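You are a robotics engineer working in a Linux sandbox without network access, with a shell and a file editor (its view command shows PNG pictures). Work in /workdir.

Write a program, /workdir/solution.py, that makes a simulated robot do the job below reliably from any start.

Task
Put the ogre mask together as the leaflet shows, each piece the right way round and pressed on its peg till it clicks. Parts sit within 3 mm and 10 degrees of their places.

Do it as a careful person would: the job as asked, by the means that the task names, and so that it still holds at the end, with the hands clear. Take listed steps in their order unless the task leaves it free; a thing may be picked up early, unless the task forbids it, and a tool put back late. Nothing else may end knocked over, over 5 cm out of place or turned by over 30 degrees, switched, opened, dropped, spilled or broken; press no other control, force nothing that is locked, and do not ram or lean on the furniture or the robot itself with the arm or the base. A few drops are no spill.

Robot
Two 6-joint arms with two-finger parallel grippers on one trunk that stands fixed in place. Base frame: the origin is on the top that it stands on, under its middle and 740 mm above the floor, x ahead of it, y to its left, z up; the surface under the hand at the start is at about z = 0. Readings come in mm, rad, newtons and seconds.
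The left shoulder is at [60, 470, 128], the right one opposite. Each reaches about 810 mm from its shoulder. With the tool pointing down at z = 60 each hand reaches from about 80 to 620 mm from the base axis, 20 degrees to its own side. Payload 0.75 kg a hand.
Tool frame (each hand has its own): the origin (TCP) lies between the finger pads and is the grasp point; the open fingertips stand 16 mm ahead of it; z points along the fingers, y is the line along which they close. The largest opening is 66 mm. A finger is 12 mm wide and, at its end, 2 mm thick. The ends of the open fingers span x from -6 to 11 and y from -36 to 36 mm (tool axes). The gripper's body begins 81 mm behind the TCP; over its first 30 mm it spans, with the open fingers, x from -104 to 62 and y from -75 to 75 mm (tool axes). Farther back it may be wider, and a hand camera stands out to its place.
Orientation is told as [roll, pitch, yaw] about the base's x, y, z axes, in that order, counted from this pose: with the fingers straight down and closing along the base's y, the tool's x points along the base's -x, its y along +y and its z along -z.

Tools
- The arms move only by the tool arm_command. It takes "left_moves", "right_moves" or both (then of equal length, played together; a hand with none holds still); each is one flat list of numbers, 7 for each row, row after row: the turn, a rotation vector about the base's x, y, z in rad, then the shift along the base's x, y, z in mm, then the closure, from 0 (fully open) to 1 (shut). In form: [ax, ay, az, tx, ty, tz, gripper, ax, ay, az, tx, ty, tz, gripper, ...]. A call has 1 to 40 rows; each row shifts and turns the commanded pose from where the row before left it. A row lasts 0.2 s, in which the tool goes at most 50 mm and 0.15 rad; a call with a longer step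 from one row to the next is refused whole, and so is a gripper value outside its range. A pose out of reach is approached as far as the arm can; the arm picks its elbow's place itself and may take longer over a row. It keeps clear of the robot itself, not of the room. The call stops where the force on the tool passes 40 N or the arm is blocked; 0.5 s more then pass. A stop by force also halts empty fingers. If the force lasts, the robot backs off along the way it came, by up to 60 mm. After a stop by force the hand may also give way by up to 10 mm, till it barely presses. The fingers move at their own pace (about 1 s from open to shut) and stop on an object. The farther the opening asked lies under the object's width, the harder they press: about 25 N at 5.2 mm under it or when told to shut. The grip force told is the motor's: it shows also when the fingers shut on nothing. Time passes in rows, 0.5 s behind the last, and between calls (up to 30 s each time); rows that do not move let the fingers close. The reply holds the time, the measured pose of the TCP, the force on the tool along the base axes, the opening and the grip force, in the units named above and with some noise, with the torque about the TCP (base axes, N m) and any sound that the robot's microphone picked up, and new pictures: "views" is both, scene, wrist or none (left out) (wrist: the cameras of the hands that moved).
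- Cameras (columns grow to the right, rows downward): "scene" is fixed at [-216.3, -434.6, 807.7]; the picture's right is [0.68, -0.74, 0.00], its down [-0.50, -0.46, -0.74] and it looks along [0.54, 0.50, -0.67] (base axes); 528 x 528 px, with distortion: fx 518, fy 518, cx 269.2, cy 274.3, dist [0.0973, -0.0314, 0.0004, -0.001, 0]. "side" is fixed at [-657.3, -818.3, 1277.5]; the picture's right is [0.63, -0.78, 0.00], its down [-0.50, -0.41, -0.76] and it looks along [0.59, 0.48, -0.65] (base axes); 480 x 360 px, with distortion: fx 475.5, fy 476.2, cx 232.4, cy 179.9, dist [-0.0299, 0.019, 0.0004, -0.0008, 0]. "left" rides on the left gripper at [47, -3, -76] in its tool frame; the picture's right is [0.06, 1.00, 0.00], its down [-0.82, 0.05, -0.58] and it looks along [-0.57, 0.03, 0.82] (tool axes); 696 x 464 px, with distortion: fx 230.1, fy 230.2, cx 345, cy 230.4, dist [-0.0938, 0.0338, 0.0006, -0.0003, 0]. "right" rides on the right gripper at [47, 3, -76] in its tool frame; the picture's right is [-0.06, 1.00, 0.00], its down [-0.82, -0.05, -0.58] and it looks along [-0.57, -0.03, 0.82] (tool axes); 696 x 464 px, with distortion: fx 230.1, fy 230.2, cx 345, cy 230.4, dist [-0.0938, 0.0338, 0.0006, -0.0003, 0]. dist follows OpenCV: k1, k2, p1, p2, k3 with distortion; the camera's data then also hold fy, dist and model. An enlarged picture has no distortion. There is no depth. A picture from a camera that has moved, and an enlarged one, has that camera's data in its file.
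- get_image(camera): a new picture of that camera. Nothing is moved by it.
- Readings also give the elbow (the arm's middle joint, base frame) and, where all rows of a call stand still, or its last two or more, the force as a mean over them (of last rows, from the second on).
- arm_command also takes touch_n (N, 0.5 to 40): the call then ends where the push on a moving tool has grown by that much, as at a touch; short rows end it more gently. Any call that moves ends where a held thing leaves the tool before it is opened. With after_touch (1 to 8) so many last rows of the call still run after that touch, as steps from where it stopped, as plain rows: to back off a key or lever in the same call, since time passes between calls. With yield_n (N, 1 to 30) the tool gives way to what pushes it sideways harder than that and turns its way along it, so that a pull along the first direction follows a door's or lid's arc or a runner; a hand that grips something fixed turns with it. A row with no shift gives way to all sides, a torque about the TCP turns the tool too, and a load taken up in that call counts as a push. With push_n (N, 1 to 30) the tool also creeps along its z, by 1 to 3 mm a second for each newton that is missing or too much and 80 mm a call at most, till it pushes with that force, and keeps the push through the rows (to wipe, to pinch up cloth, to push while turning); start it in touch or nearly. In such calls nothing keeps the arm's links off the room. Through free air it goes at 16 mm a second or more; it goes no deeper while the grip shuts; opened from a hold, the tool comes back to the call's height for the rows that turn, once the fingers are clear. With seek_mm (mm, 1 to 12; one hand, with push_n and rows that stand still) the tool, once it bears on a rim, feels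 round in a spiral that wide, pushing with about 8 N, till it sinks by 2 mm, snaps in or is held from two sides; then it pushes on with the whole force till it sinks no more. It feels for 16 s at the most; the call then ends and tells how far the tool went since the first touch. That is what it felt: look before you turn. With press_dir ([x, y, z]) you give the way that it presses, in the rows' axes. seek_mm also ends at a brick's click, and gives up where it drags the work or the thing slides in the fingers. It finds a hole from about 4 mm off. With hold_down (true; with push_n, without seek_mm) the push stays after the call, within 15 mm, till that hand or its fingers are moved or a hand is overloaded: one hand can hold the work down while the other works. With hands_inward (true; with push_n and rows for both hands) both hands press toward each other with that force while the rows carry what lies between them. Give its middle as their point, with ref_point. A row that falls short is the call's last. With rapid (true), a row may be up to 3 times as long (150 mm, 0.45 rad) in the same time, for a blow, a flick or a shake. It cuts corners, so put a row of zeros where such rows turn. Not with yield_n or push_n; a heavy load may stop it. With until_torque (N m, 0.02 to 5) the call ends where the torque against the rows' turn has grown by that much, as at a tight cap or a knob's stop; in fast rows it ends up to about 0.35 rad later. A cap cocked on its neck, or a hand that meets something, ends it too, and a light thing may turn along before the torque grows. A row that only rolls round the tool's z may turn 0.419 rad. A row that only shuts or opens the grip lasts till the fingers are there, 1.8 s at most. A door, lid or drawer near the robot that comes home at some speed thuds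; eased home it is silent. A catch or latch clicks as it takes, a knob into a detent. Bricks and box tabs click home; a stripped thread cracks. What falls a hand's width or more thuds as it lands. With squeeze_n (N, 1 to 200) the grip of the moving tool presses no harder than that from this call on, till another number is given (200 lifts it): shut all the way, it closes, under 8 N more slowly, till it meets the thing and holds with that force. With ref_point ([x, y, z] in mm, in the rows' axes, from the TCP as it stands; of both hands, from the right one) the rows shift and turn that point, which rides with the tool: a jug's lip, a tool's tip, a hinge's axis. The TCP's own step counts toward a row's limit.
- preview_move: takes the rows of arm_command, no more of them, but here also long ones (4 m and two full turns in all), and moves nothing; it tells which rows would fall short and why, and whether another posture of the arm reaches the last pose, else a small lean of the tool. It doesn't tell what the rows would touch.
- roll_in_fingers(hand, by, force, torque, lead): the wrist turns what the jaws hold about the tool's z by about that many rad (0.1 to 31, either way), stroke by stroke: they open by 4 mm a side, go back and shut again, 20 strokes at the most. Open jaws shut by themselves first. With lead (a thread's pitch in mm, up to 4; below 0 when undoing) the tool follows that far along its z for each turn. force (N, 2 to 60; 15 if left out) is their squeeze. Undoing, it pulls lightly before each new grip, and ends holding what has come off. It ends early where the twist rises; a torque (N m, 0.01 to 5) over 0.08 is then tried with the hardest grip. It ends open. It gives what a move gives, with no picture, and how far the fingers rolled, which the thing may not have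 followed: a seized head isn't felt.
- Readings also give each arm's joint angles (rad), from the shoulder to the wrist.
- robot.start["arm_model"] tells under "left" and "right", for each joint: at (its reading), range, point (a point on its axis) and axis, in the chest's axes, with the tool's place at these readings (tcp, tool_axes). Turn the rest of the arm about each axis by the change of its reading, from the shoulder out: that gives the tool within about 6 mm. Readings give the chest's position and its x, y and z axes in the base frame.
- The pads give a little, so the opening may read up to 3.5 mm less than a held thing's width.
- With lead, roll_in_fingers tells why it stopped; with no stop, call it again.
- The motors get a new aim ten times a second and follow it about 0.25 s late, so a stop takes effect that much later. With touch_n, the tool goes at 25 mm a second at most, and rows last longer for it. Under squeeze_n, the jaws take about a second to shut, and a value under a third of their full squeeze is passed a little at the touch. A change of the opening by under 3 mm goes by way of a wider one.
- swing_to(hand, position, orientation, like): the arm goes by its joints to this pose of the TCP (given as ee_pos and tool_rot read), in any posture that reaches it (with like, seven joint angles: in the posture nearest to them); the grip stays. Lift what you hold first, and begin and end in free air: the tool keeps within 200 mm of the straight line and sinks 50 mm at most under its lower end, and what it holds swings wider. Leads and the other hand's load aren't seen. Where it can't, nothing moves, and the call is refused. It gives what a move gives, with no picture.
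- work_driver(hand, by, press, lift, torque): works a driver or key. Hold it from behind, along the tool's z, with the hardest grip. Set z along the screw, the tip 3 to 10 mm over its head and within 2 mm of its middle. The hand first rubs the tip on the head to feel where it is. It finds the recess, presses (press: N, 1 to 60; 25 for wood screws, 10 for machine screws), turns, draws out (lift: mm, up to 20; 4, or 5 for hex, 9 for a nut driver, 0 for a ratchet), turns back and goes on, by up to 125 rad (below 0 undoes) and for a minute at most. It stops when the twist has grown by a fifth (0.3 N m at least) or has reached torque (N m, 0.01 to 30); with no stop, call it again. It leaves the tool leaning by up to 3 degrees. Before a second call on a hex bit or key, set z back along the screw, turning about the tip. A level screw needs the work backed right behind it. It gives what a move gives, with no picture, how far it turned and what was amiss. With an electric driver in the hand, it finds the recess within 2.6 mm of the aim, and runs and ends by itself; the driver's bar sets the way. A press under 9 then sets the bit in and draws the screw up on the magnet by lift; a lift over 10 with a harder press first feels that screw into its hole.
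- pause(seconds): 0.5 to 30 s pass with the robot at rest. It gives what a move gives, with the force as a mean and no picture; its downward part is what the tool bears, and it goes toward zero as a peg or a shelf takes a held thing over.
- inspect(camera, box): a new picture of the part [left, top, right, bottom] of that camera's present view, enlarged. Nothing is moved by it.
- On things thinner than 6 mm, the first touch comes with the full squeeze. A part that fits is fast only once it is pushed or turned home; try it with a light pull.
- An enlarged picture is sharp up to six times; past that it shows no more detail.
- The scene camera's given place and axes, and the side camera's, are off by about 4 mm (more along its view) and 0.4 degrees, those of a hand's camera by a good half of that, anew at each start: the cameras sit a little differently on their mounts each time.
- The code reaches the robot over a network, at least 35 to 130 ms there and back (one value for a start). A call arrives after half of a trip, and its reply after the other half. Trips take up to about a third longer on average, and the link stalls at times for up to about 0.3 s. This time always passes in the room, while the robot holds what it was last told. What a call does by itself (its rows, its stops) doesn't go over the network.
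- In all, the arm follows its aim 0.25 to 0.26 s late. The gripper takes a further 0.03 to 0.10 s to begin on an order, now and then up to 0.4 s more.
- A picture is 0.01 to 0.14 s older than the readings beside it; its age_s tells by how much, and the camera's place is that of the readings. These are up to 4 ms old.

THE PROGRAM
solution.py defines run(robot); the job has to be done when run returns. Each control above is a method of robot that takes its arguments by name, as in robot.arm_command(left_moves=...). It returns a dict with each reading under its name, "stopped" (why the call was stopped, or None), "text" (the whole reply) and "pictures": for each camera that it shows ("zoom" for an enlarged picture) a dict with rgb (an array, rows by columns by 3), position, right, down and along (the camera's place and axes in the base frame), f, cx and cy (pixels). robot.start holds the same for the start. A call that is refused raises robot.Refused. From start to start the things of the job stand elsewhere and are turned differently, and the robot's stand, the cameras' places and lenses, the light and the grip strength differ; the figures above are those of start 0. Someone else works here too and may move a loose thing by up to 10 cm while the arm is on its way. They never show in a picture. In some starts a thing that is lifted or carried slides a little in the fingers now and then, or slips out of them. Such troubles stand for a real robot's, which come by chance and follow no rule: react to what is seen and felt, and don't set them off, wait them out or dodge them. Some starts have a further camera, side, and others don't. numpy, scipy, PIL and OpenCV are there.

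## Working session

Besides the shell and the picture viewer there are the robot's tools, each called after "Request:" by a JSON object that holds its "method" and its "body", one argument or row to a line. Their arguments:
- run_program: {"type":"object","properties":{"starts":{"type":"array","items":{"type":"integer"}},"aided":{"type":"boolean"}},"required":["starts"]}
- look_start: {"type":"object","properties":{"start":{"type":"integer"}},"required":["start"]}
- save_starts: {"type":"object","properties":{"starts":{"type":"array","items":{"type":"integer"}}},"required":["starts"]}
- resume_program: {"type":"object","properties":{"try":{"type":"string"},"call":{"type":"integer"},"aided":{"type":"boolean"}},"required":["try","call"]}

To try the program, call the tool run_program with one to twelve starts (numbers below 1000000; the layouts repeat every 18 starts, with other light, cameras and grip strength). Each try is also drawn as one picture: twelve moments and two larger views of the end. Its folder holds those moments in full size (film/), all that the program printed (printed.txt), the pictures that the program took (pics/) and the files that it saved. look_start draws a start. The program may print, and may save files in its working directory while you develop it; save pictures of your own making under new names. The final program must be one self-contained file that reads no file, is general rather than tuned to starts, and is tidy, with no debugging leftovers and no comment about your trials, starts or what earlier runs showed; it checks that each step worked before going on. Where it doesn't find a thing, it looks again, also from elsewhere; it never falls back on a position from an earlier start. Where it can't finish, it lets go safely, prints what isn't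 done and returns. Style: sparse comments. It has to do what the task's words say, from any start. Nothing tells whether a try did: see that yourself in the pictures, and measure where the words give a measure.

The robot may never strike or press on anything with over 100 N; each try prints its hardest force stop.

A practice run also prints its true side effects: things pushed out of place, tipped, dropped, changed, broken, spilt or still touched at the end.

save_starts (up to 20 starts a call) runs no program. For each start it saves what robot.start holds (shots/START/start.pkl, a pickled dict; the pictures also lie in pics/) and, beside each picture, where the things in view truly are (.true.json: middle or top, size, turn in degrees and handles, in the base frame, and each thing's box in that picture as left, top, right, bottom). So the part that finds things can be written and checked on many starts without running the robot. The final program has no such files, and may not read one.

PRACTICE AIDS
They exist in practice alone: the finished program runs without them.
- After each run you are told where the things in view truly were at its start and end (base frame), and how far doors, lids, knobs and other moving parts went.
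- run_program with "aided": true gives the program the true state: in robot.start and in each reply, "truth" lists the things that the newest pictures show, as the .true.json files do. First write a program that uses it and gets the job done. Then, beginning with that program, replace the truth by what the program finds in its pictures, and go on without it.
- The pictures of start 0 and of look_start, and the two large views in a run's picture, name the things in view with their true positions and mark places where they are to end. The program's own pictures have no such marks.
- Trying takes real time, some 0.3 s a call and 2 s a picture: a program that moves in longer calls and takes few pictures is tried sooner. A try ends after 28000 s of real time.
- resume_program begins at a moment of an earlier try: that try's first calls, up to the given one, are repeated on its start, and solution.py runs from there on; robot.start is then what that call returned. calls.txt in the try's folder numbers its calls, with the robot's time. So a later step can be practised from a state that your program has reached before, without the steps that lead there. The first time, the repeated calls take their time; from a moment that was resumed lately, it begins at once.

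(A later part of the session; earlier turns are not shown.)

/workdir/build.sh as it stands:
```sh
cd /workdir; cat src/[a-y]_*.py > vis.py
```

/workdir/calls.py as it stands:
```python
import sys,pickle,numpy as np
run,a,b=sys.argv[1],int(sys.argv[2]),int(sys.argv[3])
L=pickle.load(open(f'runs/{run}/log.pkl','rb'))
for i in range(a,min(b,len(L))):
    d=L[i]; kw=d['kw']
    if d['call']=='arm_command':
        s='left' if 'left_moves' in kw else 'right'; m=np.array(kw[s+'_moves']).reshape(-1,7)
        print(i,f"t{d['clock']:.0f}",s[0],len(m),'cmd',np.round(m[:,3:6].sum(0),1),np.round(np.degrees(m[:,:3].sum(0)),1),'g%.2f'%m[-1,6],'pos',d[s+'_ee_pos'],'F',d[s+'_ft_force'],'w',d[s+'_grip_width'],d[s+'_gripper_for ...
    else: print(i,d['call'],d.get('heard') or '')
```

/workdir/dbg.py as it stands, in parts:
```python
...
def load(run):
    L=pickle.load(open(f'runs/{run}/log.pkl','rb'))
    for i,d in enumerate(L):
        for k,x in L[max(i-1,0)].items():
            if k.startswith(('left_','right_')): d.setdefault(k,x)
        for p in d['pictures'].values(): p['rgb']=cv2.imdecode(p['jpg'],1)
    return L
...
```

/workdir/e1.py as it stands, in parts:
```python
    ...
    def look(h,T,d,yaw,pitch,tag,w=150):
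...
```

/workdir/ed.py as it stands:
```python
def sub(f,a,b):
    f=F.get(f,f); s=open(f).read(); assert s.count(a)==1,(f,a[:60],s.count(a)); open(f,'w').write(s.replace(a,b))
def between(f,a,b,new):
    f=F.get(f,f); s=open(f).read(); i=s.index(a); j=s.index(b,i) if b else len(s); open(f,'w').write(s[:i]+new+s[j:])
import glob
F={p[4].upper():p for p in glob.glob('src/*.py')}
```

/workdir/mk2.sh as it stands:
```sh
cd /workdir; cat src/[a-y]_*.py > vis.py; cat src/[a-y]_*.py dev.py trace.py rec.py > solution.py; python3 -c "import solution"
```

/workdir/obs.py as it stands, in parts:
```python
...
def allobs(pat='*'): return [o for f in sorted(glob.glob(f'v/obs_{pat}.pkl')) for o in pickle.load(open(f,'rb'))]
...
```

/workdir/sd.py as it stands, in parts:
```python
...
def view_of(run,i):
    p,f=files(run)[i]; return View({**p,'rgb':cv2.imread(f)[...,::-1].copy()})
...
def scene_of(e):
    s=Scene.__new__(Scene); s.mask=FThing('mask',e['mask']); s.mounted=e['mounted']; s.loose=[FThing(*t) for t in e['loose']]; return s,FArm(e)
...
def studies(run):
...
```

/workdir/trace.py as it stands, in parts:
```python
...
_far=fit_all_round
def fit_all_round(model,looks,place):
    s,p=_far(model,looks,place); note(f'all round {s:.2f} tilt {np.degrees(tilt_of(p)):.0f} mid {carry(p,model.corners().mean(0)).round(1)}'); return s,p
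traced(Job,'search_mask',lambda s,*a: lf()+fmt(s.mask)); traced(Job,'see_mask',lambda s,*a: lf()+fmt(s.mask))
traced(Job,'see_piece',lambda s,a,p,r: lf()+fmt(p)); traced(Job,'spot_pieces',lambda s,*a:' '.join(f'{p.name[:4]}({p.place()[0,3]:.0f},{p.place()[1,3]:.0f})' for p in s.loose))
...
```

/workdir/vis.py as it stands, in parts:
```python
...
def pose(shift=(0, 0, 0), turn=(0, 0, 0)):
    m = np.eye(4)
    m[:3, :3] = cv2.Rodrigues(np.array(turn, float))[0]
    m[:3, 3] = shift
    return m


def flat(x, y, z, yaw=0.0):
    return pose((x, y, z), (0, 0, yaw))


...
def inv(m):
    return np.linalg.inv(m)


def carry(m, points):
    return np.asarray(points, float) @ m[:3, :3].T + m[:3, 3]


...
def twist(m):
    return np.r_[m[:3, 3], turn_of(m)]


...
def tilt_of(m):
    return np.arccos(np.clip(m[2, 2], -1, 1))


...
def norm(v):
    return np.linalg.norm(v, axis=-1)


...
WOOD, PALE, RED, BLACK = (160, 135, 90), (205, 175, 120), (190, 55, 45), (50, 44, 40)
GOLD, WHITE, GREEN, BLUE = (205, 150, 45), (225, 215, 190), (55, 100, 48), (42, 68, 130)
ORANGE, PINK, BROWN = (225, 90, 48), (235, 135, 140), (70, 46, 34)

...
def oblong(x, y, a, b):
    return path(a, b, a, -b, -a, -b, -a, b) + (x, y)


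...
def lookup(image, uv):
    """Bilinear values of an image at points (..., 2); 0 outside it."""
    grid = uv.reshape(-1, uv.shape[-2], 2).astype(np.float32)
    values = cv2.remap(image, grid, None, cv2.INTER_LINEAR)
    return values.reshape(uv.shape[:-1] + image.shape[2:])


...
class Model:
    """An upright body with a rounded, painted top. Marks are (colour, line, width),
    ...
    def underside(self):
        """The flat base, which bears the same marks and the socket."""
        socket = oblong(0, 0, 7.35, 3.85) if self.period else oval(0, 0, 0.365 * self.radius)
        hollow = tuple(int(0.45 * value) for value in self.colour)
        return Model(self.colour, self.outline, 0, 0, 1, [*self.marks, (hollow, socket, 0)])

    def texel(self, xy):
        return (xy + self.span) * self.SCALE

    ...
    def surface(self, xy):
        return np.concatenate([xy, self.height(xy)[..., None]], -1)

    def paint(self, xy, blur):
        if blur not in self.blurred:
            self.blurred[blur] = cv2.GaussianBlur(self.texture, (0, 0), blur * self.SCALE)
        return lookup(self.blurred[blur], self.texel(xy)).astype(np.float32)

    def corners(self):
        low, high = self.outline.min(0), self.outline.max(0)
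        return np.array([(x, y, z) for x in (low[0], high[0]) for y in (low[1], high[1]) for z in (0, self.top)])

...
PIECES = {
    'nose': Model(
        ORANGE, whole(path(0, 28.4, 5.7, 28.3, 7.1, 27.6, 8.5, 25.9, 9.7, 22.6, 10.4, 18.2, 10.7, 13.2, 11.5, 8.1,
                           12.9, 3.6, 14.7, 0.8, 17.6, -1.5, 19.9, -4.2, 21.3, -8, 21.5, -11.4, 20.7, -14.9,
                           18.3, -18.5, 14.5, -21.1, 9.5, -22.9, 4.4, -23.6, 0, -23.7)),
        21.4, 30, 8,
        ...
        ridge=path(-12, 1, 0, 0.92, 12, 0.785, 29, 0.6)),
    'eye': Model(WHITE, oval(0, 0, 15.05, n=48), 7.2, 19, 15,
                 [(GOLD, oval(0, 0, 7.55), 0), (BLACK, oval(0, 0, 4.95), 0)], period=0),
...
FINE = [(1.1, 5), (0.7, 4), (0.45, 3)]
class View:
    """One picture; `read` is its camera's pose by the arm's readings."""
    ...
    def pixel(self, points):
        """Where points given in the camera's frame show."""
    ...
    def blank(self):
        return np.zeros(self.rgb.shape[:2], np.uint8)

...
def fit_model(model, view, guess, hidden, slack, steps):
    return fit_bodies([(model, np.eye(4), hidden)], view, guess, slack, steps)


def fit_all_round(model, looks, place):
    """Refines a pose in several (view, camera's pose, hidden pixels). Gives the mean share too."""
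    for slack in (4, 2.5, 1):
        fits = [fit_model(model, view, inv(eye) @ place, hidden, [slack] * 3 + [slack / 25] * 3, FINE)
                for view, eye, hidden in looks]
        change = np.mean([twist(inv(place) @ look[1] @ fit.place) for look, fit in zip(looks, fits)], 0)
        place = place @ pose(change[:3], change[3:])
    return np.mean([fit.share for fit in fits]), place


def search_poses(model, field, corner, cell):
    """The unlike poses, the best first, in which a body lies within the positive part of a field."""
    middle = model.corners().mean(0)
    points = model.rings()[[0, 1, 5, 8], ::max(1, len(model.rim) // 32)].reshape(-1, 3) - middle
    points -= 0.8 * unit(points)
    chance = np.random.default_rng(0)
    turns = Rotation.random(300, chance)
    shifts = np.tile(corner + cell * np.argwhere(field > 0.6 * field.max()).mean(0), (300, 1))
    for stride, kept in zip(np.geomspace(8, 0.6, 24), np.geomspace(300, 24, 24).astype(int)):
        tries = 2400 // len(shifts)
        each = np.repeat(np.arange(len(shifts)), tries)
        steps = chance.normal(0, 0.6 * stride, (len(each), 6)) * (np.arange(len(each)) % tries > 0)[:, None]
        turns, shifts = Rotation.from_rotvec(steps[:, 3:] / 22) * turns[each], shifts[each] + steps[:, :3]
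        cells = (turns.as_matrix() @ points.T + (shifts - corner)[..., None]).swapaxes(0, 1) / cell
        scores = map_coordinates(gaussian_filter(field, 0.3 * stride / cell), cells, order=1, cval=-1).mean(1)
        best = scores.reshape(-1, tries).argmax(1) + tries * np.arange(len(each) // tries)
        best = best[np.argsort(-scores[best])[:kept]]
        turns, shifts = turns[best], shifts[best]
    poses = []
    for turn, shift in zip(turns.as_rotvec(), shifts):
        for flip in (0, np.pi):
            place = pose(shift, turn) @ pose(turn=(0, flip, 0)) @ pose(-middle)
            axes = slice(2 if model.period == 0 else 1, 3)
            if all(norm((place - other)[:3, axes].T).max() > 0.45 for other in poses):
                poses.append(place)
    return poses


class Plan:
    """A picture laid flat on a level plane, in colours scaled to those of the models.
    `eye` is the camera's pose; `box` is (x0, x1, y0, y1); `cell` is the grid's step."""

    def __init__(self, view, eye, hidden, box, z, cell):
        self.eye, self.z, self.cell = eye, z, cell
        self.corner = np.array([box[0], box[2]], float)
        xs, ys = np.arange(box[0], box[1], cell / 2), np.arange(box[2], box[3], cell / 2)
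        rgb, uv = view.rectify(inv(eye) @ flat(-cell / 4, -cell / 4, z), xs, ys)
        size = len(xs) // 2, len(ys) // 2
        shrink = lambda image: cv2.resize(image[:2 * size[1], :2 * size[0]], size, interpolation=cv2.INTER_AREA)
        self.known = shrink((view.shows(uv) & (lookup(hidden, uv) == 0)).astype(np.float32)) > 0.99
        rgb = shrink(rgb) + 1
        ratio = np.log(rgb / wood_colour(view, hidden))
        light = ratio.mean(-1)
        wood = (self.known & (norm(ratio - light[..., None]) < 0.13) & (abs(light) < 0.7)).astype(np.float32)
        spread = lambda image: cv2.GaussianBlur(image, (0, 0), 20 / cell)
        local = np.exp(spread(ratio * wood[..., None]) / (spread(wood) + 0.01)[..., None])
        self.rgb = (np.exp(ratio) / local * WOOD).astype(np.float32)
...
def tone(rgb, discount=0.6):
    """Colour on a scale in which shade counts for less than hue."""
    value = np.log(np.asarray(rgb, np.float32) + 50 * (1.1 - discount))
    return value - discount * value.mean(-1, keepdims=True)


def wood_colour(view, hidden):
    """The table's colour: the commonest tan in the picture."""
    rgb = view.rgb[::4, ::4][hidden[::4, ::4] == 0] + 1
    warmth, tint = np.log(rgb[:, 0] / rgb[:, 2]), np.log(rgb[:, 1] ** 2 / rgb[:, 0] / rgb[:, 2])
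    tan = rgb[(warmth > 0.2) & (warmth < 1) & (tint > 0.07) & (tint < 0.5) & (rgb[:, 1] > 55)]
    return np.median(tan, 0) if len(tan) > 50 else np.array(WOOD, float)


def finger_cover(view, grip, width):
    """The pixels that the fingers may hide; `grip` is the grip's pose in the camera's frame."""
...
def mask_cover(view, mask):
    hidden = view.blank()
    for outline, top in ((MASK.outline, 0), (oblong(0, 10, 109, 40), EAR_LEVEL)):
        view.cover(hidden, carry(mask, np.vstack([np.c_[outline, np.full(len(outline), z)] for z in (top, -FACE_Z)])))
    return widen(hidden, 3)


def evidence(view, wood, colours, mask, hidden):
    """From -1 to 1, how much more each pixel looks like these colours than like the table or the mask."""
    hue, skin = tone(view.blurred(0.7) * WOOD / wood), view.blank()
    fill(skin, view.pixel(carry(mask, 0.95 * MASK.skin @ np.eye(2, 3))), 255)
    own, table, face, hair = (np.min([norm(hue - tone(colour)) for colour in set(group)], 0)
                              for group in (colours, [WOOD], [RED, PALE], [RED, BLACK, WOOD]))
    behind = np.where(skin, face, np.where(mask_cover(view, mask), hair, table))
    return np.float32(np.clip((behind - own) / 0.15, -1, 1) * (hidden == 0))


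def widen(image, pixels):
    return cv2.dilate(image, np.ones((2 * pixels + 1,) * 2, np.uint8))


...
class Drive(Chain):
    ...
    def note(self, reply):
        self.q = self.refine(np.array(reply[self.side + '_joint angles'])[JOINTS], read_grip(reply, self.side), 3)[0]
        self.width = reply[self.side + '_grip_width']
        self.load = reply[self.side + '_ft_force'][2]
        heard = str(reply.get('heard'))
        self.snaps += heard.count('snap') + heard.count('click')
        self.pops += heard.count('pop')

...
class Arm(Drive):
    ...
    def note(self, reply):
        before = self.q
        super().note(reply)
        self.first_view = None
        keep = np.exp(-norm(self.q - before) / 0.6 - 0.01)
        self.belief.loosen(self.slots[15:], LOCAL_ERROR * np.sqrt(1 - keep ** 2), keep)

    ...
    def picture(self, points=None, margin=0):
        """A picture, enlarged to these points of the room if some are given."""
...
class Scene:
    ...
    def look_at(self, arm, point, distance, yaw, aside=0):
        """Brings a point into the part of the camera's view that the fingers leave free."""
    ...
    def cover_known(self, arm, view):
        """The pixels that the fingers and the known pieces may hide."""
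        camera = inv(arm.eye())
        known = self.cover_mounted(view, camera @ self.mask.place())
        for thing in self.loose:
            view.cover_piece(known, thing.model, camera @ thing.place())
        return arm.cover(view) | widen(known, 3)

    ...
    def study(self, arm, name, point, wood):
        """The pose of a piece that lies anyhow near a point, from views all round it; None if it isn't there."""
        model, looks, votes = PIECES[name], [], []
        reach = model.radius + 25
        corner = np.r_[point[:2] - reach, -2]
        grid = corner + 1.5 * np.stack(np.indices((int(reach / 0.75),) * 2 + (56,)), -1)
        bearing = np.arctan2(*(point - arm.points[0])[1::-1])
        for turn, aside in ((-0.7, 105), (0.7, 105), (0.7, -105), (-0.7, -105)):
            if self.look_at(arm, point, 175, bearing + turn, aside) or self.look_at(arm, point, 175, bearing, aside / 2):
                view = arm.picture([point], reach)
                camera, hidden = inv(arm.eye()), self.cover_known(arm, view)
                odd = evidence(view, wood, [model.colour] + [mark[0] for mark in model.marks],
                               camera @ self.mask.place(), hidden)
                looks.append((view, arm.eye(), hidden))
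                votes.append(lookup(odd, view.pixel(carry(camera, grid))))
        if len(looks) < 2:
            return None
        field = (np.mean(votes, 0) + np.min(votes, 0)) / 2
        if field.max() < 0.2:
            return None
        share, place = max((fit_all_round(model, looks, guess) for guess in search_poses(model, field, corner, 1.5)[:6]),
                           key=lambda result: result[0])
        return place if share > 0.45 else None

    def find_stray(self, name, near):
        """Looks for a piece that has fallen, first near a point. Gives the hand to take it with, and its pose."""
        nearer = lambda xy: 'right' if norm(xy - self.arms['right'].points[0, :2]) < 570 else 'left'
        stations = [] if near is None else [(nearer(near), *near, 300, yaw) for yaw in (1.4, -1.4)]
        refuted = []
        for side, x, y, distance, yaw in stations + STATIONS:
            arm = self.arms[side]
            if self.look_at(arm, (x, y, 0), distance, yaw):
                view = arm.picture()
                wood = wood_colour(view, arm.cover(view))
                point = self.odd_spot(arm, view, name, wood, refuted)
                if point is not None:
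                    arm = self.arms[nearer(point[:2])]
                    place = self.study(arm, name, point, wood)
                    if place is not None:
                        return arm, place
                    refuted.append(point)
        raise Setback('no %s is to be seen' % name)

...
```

View /workdir/v/a.png

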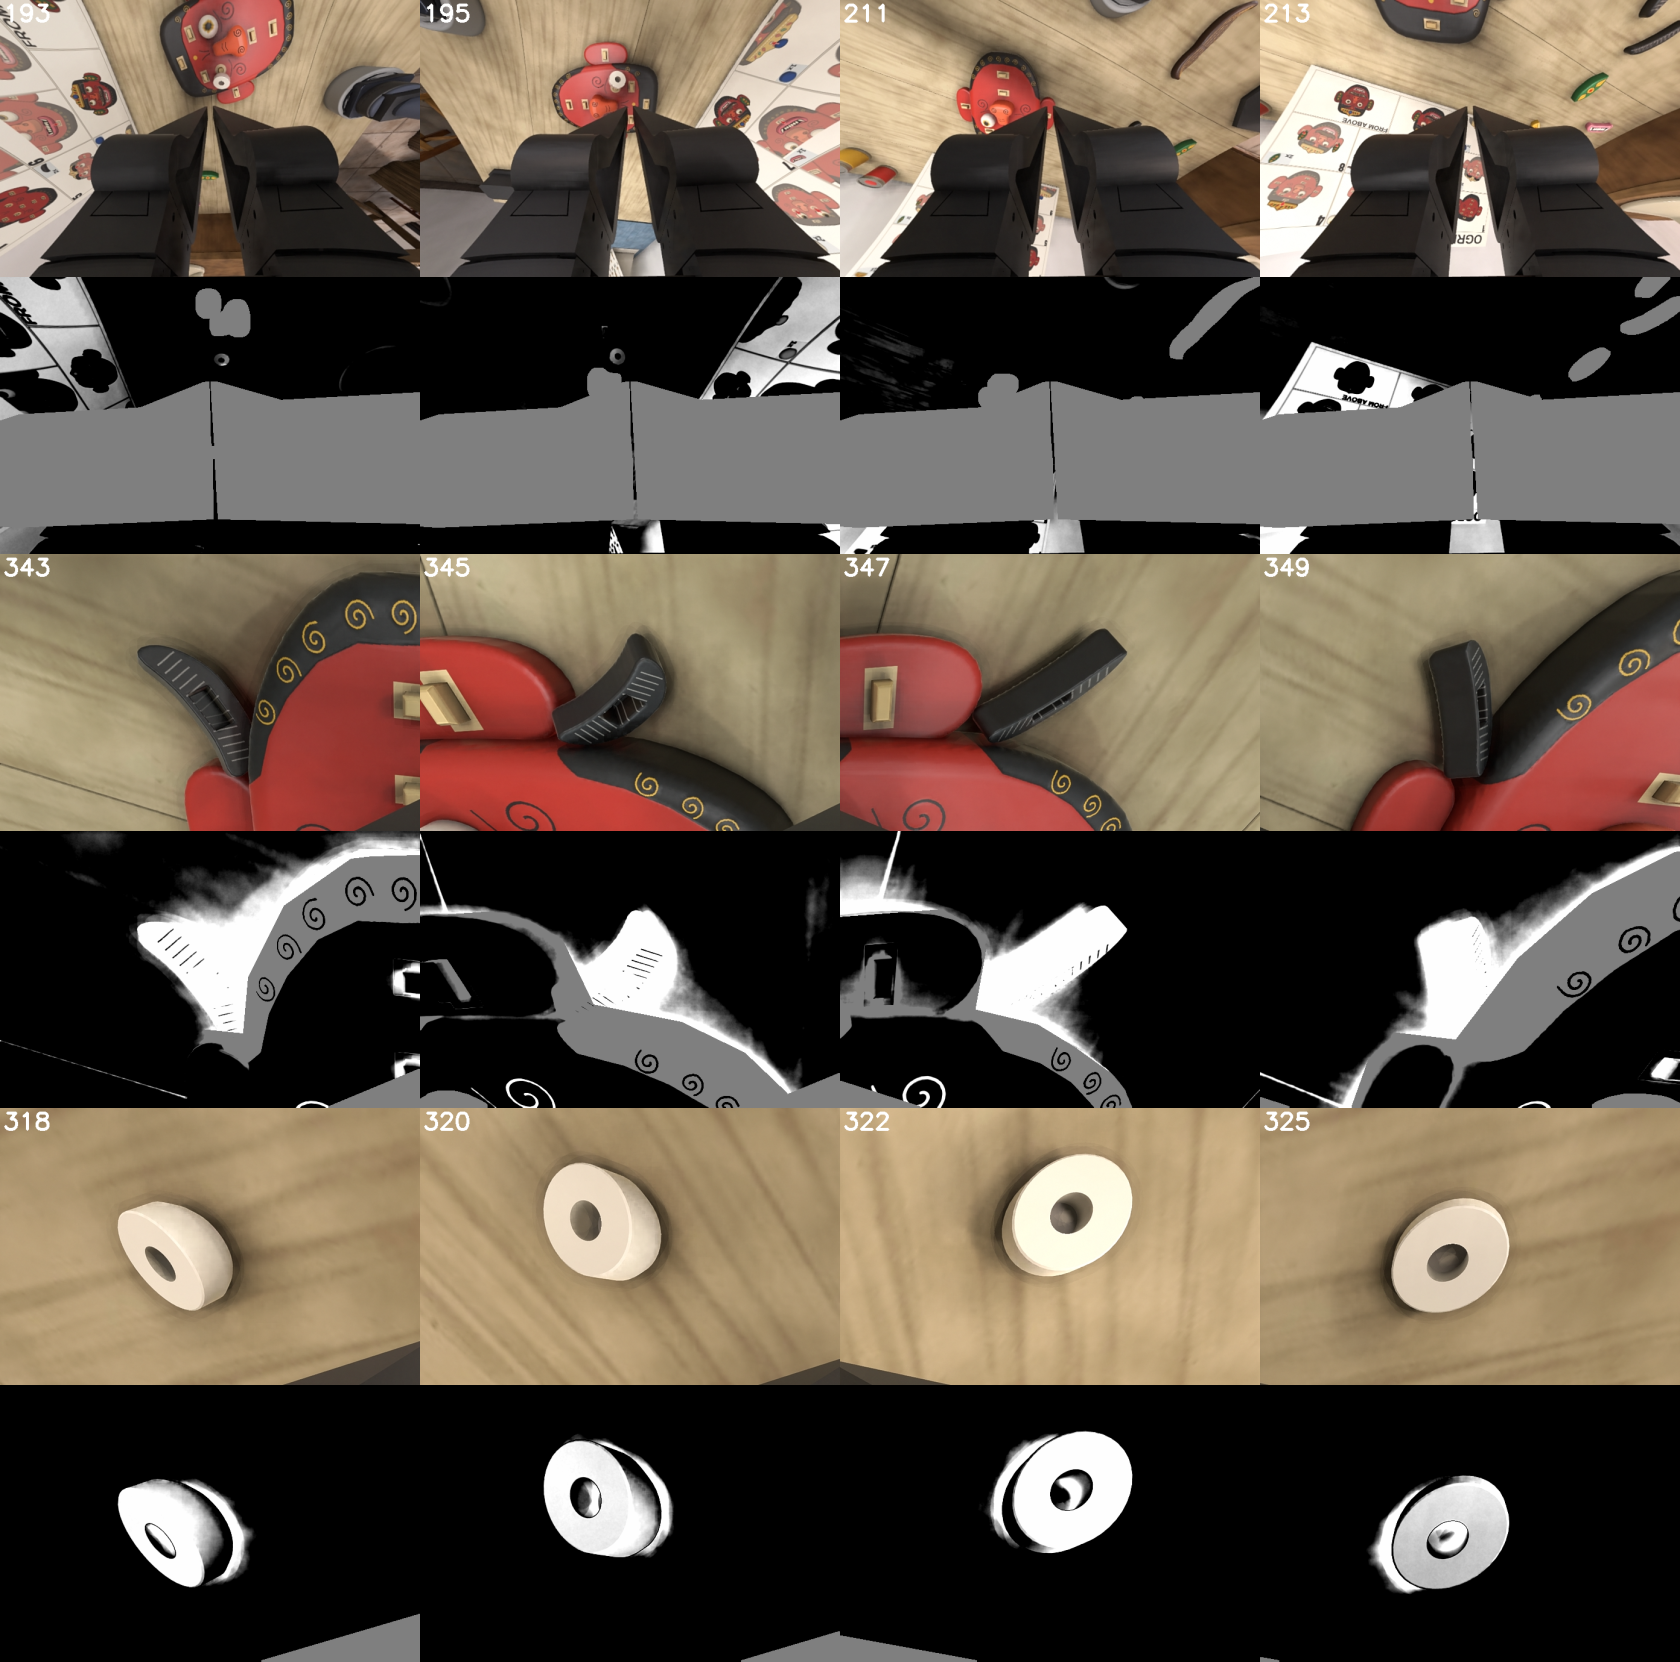

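```bash
cd /workdir && cat > col.py <<'EOF'
from dbg import *
import collections
C=collections.defaultdict(list)
for run in sorted(glob.glob('runs/02[123]*/log.pkl')):
    L=pickle.load(open(run,'rb'))
    for d in L[1:60]:
        if not d['pictures']: continue
        p=list(d['pictures'].values())[0]
        if 'zoom' not in d['pictures']:
            v=View({**p,'rgb':cv2.imdecode(p['jpg'],1)}); wood=wood_colour(v,v.blank()); continue
        F=[f for f in d.get('fits',[]) if f[0][0][0] in PIECES and f[3]>0.6]
        if not F: continue
        f=max(F,key=lambda f:f[3]); n=f[0][0][0]; m=PIECES[n]
        v=View({**p,'rgb':cv2.imdecode(p['jpg'],1)}); w=wood_colour(v,v.blank())
        g=np.dstack(np.meshgrid(*[np.arange(-60,60,1.)]*2)); ok=(lookup(m.depth,m.texel(g))>1.5)&(norm(m.paint(g,1.0)-m.colour)<8)
        c=lookup(v.rgb,v.pixel(carry(f[2]@f[0][0][1],m.surface(g))))[ok]
        C[n].append(np.r_[np.median(c,0)/w*WOOD,np.median(c,0)/wood*WOOD])
for n,c in C.items(): print(n,PIECES[n].colour,len(c),np.median(c,0).round(),np.percentile(c,[10,90],axis=0)[:,:3].round().tolist())
EOF
python3 col.py; python3 calls.py 024_start28 744 757 | cut -c1-200; cat /tmp/r30.txt /tmp/r28.txt
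```

```text
eyebrow (50, 44, 40) 36 [54. 49. 42. 53. 48. 40.] [[43.0, 39.0, 32.0], [70.0, 64.0, 55.0]]
eye (225, 215, 190) 36 [211. 194. 155. 202. 186. 149.] [[195.0, 183.0, 145.0], [224.0, 206.0, 167.0]]
diadem (205, 150, 45) 18 [213. 155.  49. 199. 145.  45.] [[204.0, 151.0, 47.0], [221.0, 162.0, 53.0]]
jewel (42, 68, 130) 18 [ 56.  81. 123.  51.  73. 110.] [[50.0, 77.0, 118.0], [60.0, 85.0, 130.0]]
ear ornament (55, 100, 48) 36 [ 66. 114.  62.  60. 103.  55.] [[60.0, 109.0, 58.0], [77.0, 120.0, 70.0]]
nose (225, 90, 48) 66 [181.  78.  46. 148.  61.  36.] [[142.0, 60.0, 37.0], [218.0, 93.0, 54.0]]
moustache (70, 46, 34) 18 [81. 61. 48. 72. 55. 42.] [[70.0, 50.0, 38.0], [88.0, 67.0, 54.0]]
mouth (235, 135, 140) 18 [225. 133. 125. 218. 128. 120.] [[212.0, 125.0, 119.0], [237.0, 141.0, 133.0]]
744 t1258 r 2 cmd [1.1 2.3 0. ] [ 0.6 -0.3  0. ] g0.59 pos [210.3, 35.9, 19.4] F [-0.8, -3.7, 2.2] w 26.8 0.1  
745 t1259 r 1 cmd [0. 0. 0.] [ 0. -0. -0.] g1.00 pos [210.3, 36.0, 19.4] F [-2.7, -9.9, 0.9] w 13.9 33.1  
746 t1261 r 4 cmd [ 0.7  2.6 43.4] [ 1.3 -0.3  0. ] g1.00 pos [209.5, 36.2, 45.1] F [0.0, 0.8, -6.7] w 13.9 33.4  
747 t1262 r 4 cmd [-0.8 -1.5 50. ] [-0.1  0.2  0. ] g1.00 pos [210.2, 37.8, 96.2] F [0.0, 0.2, -5.2] w 13.9 32.8  
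748 t1271 r 39 cmd [ 113.7 -433.6  -13. ] [  46.4   56.6 -121.6] g1.00 pos [320.3, -392.0, 102.9] F [-4.1, 2.5, -0.3] w 13.9 32.7  
749 t1272 r 4 cmd [ -2.5   1.8 -51.3] [ 0.7  0.5 -0.1] g1.00 pos [321.6, -390.9, 54.3] F [2.0, -0.8, 4.1] w 13.9 32.6  
750 t1274 r 5 cmd [ -1.1   0.4 -19. ] [0.3 0.5 0.3] g1.00 pos [320.1, -390.1, 35.6] F [0.2, -1.3, 2.5] w 13.9 33.1  
751 t1275 r 3 cmd [ 6.1 -1.8 -5.9] [-0.4 -0.8 -0.2] g1.00 pos [322.5, -391.2, 29.0] F [-6.0, -0.4, 2.5] w 13.9 32.7  
752 t1276 r 2 cmd [-5.1  1.5 -3.9] [-0.2 -1.1  0.2] g1.00 pos [321.1, -391.1, 25.1] F [4.6, -2.6, 0.1] w 13.9 32.9  
753 t1278 r 1 cmd [0. 0. 0.] [-0. -0.  0.] g0.59 pos [321.0, -391.0, 25.0] F [-0.5, 0.5, 1.1] w 26.8 0.0  
754 t1279 r 6 cmd [  4.2 -27.7  42.1] [-0.4 -1.5  0.1] g0.59 pos [321.8, -416.4, 61.7] F [-0.1, 1.1, -6.1] w 26.8 0.1  
755 t1286 r 27 cmd [ -5.   31.7 160.3] [-46.5 -28.2  72.7] g0.59 pos [319.4, -387.8, 223.6] F [-5.3, -2.3, -4.8] w 26.8 0.0 thud 
756 t1287 r 2 cmd [-5.5 -2.8  1.5] [-0.3 -1.2 -1. ] g0.59 pos [317.2, -388.9, 226.4] F [7.3, 1.9, 3.0] w 26.8 0.1  
```

```bash
cd /workdir && cat m11.py | head -40; cat /tmp/r30.txt /tmp/r28.txt | cut -c1-80; cp vis.py v/vis_024.py; cp -r src v/src_024
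cat > p2.py <<'EOF'
from ed import *
sub('B',"ORANGE, PINK, BROWN = (225, 90, 48), (235, 135, 140), (70, 46, 34)","ORANGE, PINK, BROWN, IVORY = (225, 90, 48), (230, 134, 130), (74, 53, 40), (215, 199, 163)")
sub('B',"(55, 100, 48), (42, 68, 130)","(58, 104, 53), (48, 73, 122)")
sub('C',"Model(WHITE,","Model(IVORY,")
between('B','        """The flat base, which bears','    def texel','''        """The flat base with the socket. Except on the round pieces, it bears the top's marks."""
        hollow = tuple(int(0.45 * value) for value in self.colour)
        marks = [*self.marks, (hollow, oblong(0, 0, 7.35, 3.85), 0)]
        return Model(self.colour, self.outline, 0, 0, 1, marks if self.period else [(hollow, 0.365 * self.outline, 0)])

''')
between('D','    own, table, face, hair = ','\n\ndef widen','''    unlike = lambda group, shades: np.min([norm(hue - tone(np.multiply(colour, shade)))
                                           for colour in set(group) for shade in shades], 0)
    own, table = unlike(colours, (1, 0.7)), unlike([WOOD], (1, 0.7, 0.5, 0.35))
    hair = np.where(mask_cover(view, mask), np.minimum(table, unlike([RED, BLACK], (1, 0.6))), table)
    behind = np.where(skin, unlike([RED, PALE], (1, 0.7, 0.5)), hair)
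    return np.float32(np.clip(3 * (behind - own) / (behind + own + 0.05), -1, 1) * (hidden == 0))
''')
between('H','        reach = model.radius + 25','    def find_stray','''        bearing = np.arctan2(*(point - arm.points[0])[1::-1])
        for turn, aside in ((-0.7, 105), (0.7, 105), (0.7, -105), (-0.7, -105)):
            if self.look_at(arm, point, 175, bearing + turn, aside) or self.look_at(arm, point, 175, bearing, aside / 2):
                view = arm.picture([point], model.radius + 25)
                looks.append((view, arm.eye(), self.cover_known(arm, view)))
        return find_pose(model, looks, point, wood, self.mask.place()) if len(looks) > 1 else None

''')
sub('H',"model, looks, votes = PIECES[name], [], []","model, looks = PIECES[name], []")
between('D','def fit_all_round','def search_poses','''def fit_all_round(model, looks, place, slacks):
    """Refines a pose in several (view, camera's pose, hidden pixels). Gives the mean share too."""
    for slack in slacks:
        fits = [fit_model(model, view, inv(eye) @ place, hidden, [slack] * 3 + [slack / 20] * 3, FINE)
                for view, eye, hidden in looks]
        change = np.mean([twist(inv(place) @ look[1] @ fit.place) for look, fit in zip(looks, fits)], 0)
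        place = place @ pose(change[:3], change[3:])
    return np.mean([fit.share for fit in fits]), place


''')
sub('D','''    return poses

''','''    return poses


def find_pose(model, looks, point, wood, mask):
    """The pose of a piece that lies anyhow near a point; None if the pictures don't show one."""
    reach = model.radius + 25
    corner = np.r_[point[:2] - reach, -2]
    grid = corner + 1.5 * np.stack(np.indices((int(reach / 0.75),) * 2 + (56,)), -1)
    colours = [model.colour] + [mark[0] for mark in model.marks]
    votes = [lookup(evidence(view, wood, colours, inv(eye) @ mask, hidden), view.pixel(carry(inv(eye), grid)))
             for view, eye, hidden in looks]
    field = (np.mean(votes, 0) + np.min(votes, 0)) / 2
    if field.max() < 0.2:
        return None
    results = [(0, place) for place in search_poses(model, field, corner, 1.5)]
    for kept, slacks in ((16, [4]), (5, [3, 2]), (2, [1])):
        results = sorted((fit_all_round(model, looks, place, slacks) for _, place in results[:kept]),
                         key=lambda result: -result[0])
    return results[0][1] if results[0][0] > 0.45 else None

''')
sub('trace.py',"def fit_all_round(model,looks,place):\n    s,p=_far(model,looks,place); note(","def fit_all_round(model,looks,place,k):\n    s,p=_far(model,looks,place,k)\n    if k==[1]: note(")
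sub('trace.py',".round(1)}'); return s,p",".round(1)}')\n    return s,p")
EOF
PYTHONPATH=. python3 p2.py; bash build.sh
cat > st.py <<'EOF'
from sd import *
import sys,time
from multiprocessing import Pool
_f=vis.fit_all_round; LOG=[]
def f(m,l,p,k): r=_f(m,l,p,k); LOG.append((k,r)); return r
vis.fit_all_round=f
def one(a):
    run,k=a; E=studies(run)[k]; e=E[-1]; m=PIECES[e['name']]; looks=[]; LOG.clear()
    for x in E:
        v=view_of(run,x['i']); s,arm=scene_of(x); looks.append((v,arm.eye(),s.cover_known(arm,v)))
    T=sorted((t for x in E for t in x['truth']),key=lambda t:norm(t['centre'][:2]-e['point'][:2]))
    t0=time.process_time(); p=find_pose(m,looks,e['point'],e['wood'],e['mask']) if len(looks)>1 else None
    near=T and norm(T[0]['centre'][:2]-e['point'][:2])<70
    got=None if p is None else np.degrees(tilt_of(p))
    ok=(got is None) if not near else got is not None and abs(got-T[0]['tilt'])<15 and norm(carry(p,m.corners().mean(0))-T[0]['centre'])<17
    tops=sorted([(r[0],np.degrees(tilt_of(r[1]))) for k_,r in LOG if k_==[3,2]],reverse=True)
    return f"{'ok ' if ok else 'BAD'} {run[4:]} {k} {e['name']} true {T[0]['tilt'] if near else None} got {got and round(got)} n{len([1 for k_,r in LOG if k_==[4]])} t{time.process_time()-t0:.0f} "+' '.join(f'{a:.2f}/{b:.0f}' for a,b in tops[:4])
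if __name__=='__main__':
    cv2.setNumThreads(1); jobs=[]
    for run in sorted(p[8:-4] for p in glob.glob('v/study_*.pkl')):
        S=studies(run); seen={}
        for k,E in enumerate(S):
            n=E[0]['name']; seen[n]=seen.get(n,0)+1
            if seen[n]<=int(sys.argv[1]) and (len(sys.argv)<3 or n in sys.argv[2:]): jobs.append((run,k))
    with Pool(2) as P:
        for r in P.imap(one,jobs): print(r,flush=True)
EOF
OMP_NUM_THREADS=1 python3 st.py 9
```

```text
from obs import *
import importlib.util,time,vis
sp=importlib.util.spec_from_file_location('old','v/vis_022.py'); old=importlib.util.module_from_spec(sp); sp.loader.exec_module(old)
O=allobs('02*')
for name in PIECES:
    S=[o for o in O if o['kind'] in('table','held') and o['name']==name and o['share']>.5]; R=[]
    for o in S[::max(1,len(S)//25)]:
        r=[]
        for M in (old,vis):
            v=M.View(dict(o['pic'],rgb=cv2.imdecode(o['pic']['jpg'],1))); h=widen(finger_cover(v,inv(o['camera']),o['width']),2); t=time.time()
            f=M.fit_model(M.PIECES[name],v,o['place'],h,[6,6,3,.02,.02,.15],FINE); r.append((f,time.time()-t))
        R.append((r[0][0].share,r[1][0].share,r[0][0].count,r[1][0].count,norm((r[0][0].place-r[1][0].place)[:3,3]),r[0][1]*1e3,r[1][1]*1e3))
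    print(name,np.mean(R,0),np.max(R,0)[4].round(2))
ok  start27 0 nose true 162 got 162 n10 t8 0.94/162 0.62/9 0.36/138 0.35/70
ok  start27 1 nose true 0 got 1 n8 t8 0.98/1 0.98/1 0.46/173 0.41/85
ok  start27 2 eyebrow true 135 got 136 n8 t7 0.77/136 0.75/49 0.74/132 0.64/42
ok  start28 0 nose true None got None n16 t9 0.12/61 0.12/52 0.09/123 0.07/75
ok  start28 1 nose true 0 got 1 n6 t8 0.97/1 0.71/8 0.60/12 0.44/173
ok  start28 2 diadem true 21 got 21 n6 t11 0.97/21 0.84/159 0.26/89 0.25/76
ok  start28 3 diadem true 21 got 21 n8 t13 0.97/22 0.97/21 0.83/159 0.80/158
ok  start28 4 diadem true 0 got 0 n6 t11 0.96/0 0.96/0 0.84/180 0.84/180
ok  start28 5 eyebrow true 90 got 88 n4 t6 0.77/88 0.59/93 0.43/90 0.41/91
ok  start28 6 eyebrow true 90 got 89 n4 t7 0.88/87 0.86/91 0.73/92 0.62/99
ok  start28 7 eyebrow true 0 got 7 n6 t8 0.84/9 0.42/141 0.41/119 0.38/72
ok  start28 8 eyebrow true None got None n0 t0 
BAD start30 0 eye true 1 got 54 n8 t9 0.64/53 0.61/73 0.59/63 0.52/68
ok  start30 1 eye true 0 got 1 n4 t7 1.00/1 1.00/1 0.72/160 0.68/161
BAD start30 2 eye true 155 got 50 n4 t7 0.60/50 0.57/62 0.55/119 0.48/124
BAD start30 3 eye true None got 137 n4 t6 0.64/137 0.63/45 0.59/42 0.51/132
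BAD start30 4 eye true 155 got 116 n6 t7 0.69/116 0.63/91 0.54/91 0.35/90
BAD start30 5 eye true 155 got 76 n6 t7 0.60/62 0.59/77 0.57/125 0.56/120
BAD start30 6 eye true 155 got 60 n4 t6 0.66/60 0.61/44 0.59/114 0.54/131
BAD start30 7 eye true 155 got 115 n6 t7 0.70/115 0.67/105 0.53/87 0.52/71
BAD start30 8 eye true 155 got 63 n8 t7 0.58/63 0.57/79 0.56/55 0.55/120
ok  start30 36 diadem true 25 got 25 n2 t8 0.94/25 0.77/154
ok  start30 37 diadem true 0 got 0 n4 t9 0.97/0 0.86/178 0.28/75 0.23/103
```

```bash
cd /workdir && cat > p3.py <<'EOF'
from ed import *
between('D','    poses = []\n    for turn, shift','\n\ndef find_pose','''    if not model.period:  # its bulk tells little of how it is turned
        return [flat(*shifts[0], yaw) @ pose(turn=(tilt, 0, 0)) @ pose(-middle)
                for tilt, count in ((0, 1), (np.pi, 1), (2.6, 5), (1.8, 5), (0.8, 4))
                for yaw in np.arange(count) * 2 * np.pi / count]
    poses = []
    for turn, shift in zip(turns.as_rotvec(), shifts):
        for flip in (0, np.pi):
            place = pose(shift, turn) @ pose(turn=(0, flip, 0)) @ pose(-middle)
            if all(norm((place - other)[:3, 1:3].T).max() > 0.45 for other in poses):
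                poses.append(place)
    return poses
''')
EOF
PYTHONPATH=. python3 p3.py; bash build.sh;  cat /tmp/r30.txt /tmp/r28.txt | cut -c1-80; OMP_NUM_THREADS=1 python3 st.py 14 eye jewel
```

```text
ok  start30 0 eye true 1 got 2 n16 t9 0.99/2 0.81/177 0.74/157 0.72/159
ok  start30 1 eye true 0 got 1 n16 t9 1.00/1 0.78/177 0.71/151 0.69/153
ok  start30 2 eye true 155 got 154 n16 t9 0.99/154 0.99/156 0.65/151 0.61/45
BAD start30 3 eye true None got 179 n16 t9 0.99/179 0.86/169 0.70/162 0.68/110
ok  start30 4 eye true 155 got 154 n16 t9 1.00/154 1.00/154 0.94/161 0.72/112
ok  start30 5 eye true 155 got 153 n16 t9 1.00/152 0.98/156 0.72/155 0.57/154
ok  start30 6 eye true 155 got 156 n16 t9 1.00/154 1.00/157 0.70/150 0.65/153
ok  start30 7 eye true 155 got 154 n16 t9 1.00/154 0.99/156 0.72/112 0.65/152
ok  start30 8 eye true 155 got 154 n16 t9 1.00/154 0.98/157 0.69/108 0.66/154
ok  start30 9 eye true 180 got 179 n16 t9 0.99/179 0.92/172 0.66/106 0.62/151
ok  start30 10 eye true 155 got 155 n16 t9 1.00/155 1.00/155 0.98/157 0.73/112
ok  start30 11 eye true 155 got 153 n16 t9 0.98/152 0.97/156 0.72/151 0.62/156
ok  start30 12 eye true 180 got 179 n16 t9 0.99/179 0.94/173 0.61/2 0.60/105
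ok  start30 13 eye true 155 got 154 n16 t9 1.00/154 1.00/154 0.95/160 0.71/110
```

```bash
cd /workdir && cat obs.py | head -30; cat > m12.py <<'EOF'
from obs import *
O=allobs('02[0-3]*')
for name in PIECES:
    S=[o for o in O if o['kind'] in('table',) and o['name']==name and o['share']>.5]; R=[]
    for o in S[::max(1,len(S)//45)]:
        v=View(dict(o['pic'],rgb=cv2.imdecode(o['pic']['jpg'],1))); h=widen(finger_cover(v,inv(o['camera']),o['width']),2); m=PIECES[name]
        f=fit_model(m,v,o['place'],h,[6,6,3,.02,.02,.15],FINE); g=fit_model(m,v,f.place@pose((0,0,m.top),(0,np.pi,0)),h,[6,6,3,.02,.02,.15],FINE)
        R.append((o['share'],f.share,g.share,f.share-g.share))
    R=np.array(R); print(name,len(R),'mean',R.mean(0),'min',R.min(0),np.sort(R[:,3])[:4],np.sort(R[:,1])[:4])
EOF
OMP_NUM_THREADS=1 python3 m12.py; cat /tmp/r30.txt /tmp/r28.txt | cut -c1-80
```

```text
# replays the estimator over a logged run and collects the observations
from dbg import *
import sys
class Fake:
    def __init__(s,L): s.start=L[0]
def collect(run):
    L=load(run); job=Job(Fake(L)); obs=[]
    for i,d in enumerate(L[1:],1):
        if d['call']=='arm_command':
            side='left' if 'left_moves' in d['kw'] else 'right'; arm=job.arms[side]; arm.note(d)
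            if d['kw'][side+'_moves'][-1]<.99 and arm.held: arm.held=None; arm.hold=np.eye(4); job.mask.unsettle(2 if side=='right' else 0)
            continue
        side=d['kw']['camera']; arm=job.arms[side]; fits=d.get('fits',[])
        pic=list(d['pictures'].values())[0]; view=View(pic)
        arm.first_view=arm.first_view or (arm.place(arm.q),view.read); pl,rd=arm.first_view; arm.q=arm.refine(arm.q,view.read@inv(rd)@pl,3)[0]
        if not fits: continue
        if fits[0][0][0][0] is None:
            fit=fit_model(arm.width,view,inv(arm.camera()),view.blank(),[4,4,4,1e-3,1e-3,1e-3],[(1.2,5),(.6,4),(.3,3)])
            if fit.share>.7: job.belief.update(lambda x:(arm.camera(x)@fit.place)[:3,3],arm.slots,fit.firmness[:3,:3],.04*np.eye(3))
            continue
        held=[f for f in fits if f[0][0][0]!='mask' and abs(f[0][0][1]-np.eye(4)).max()>1e-6]
        masks=[f for f in fits if f[0][0][0]=='mask']
        rec=dict(run=run,i=i,side=side,pic={k:v for k,v in pic.items() if k!='rgb'},width=arm.width,camera=arm.camera(),zoom=d['call']=='inspect')
        if held:
            f=max(held,key=lambda f:f[3]); arm.held=f[0][0][0]; arm.hold=arm.camera()@f[2]@f[0][0][1]
            obs.append(dict(rec,kind='held',name=arm.held,place=f[2]@f[0][0][1],share=f[3],eye=arm.eye(),guess=held[0][1]@held[0][0][0][1]))
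        if masks:
            f=max(masks,key=lambda f:f[3]); job.mounted=[tuple(b) for b in f[0][1:]]
            if f[3]<.55: continue
            if job.mask is None:
nose 51 mean [0.97 0.96 0.42 0.54] min [0.75 0.76 0.3  0.32] [0.32 0.4  0.41 0.42] [0.76 0.79 0.81 0.84]
eye 50 mean [0.92 0.93 0.5  0.44] min [0.66 0.76 0.36 0.06] [0.06 0.07 0.12 0.12] [0.76 0.8  0.86 0.86]
diadem 56 mean [0.95 0.95 0.9  0.05] min [ 0.79  0.79  0.79 -0.03] [-0.03 -0.03 -0.03 -0.01] [0.79 0.8  0.83 0.85]
eyebrow 51 mean [0.85 0.89 0.64 0.25] min [0.66 0.75 0.42 0.13] [0.13 0.15 0.15 0.16] [0.75 0.78 0.79 0.8 ]
mouth 55 mean [0.98 0.99 0.82 0.17] min [0.84 0.96 0.69 0.12] [0.12 0.14 0.14 0.14] [0.96 0.97 0.98 0.98]
moustache 52 mean [0.78 0.84 0.71 0.13] min [0.58 0.68 0.34 0.06] [0.06 0.06 0.07 0.07] [0.68 0.7  0.7  0.7 ]
ear ornament 70 mean [0.94 0.95 0.74 0.21] min [0.76 0.82 0.56 0.12] [0.12 0.12 0.12 0.15] [0.82 0.87 0.89 0.91]
jewel 33 mean [1.   1.   0.75 0.24] min [0.97 0.96 0.61 0.14] [0.14 0.17 0.18 0.18] [0.96 1.   1.   1.  ]
Not done: ear ornament, jewel (the ear ornament does not go on its peg).
cpu 684 mounted 9 setbacks 14 ['retrieve: the eye cannot be laid upright', 'move
```

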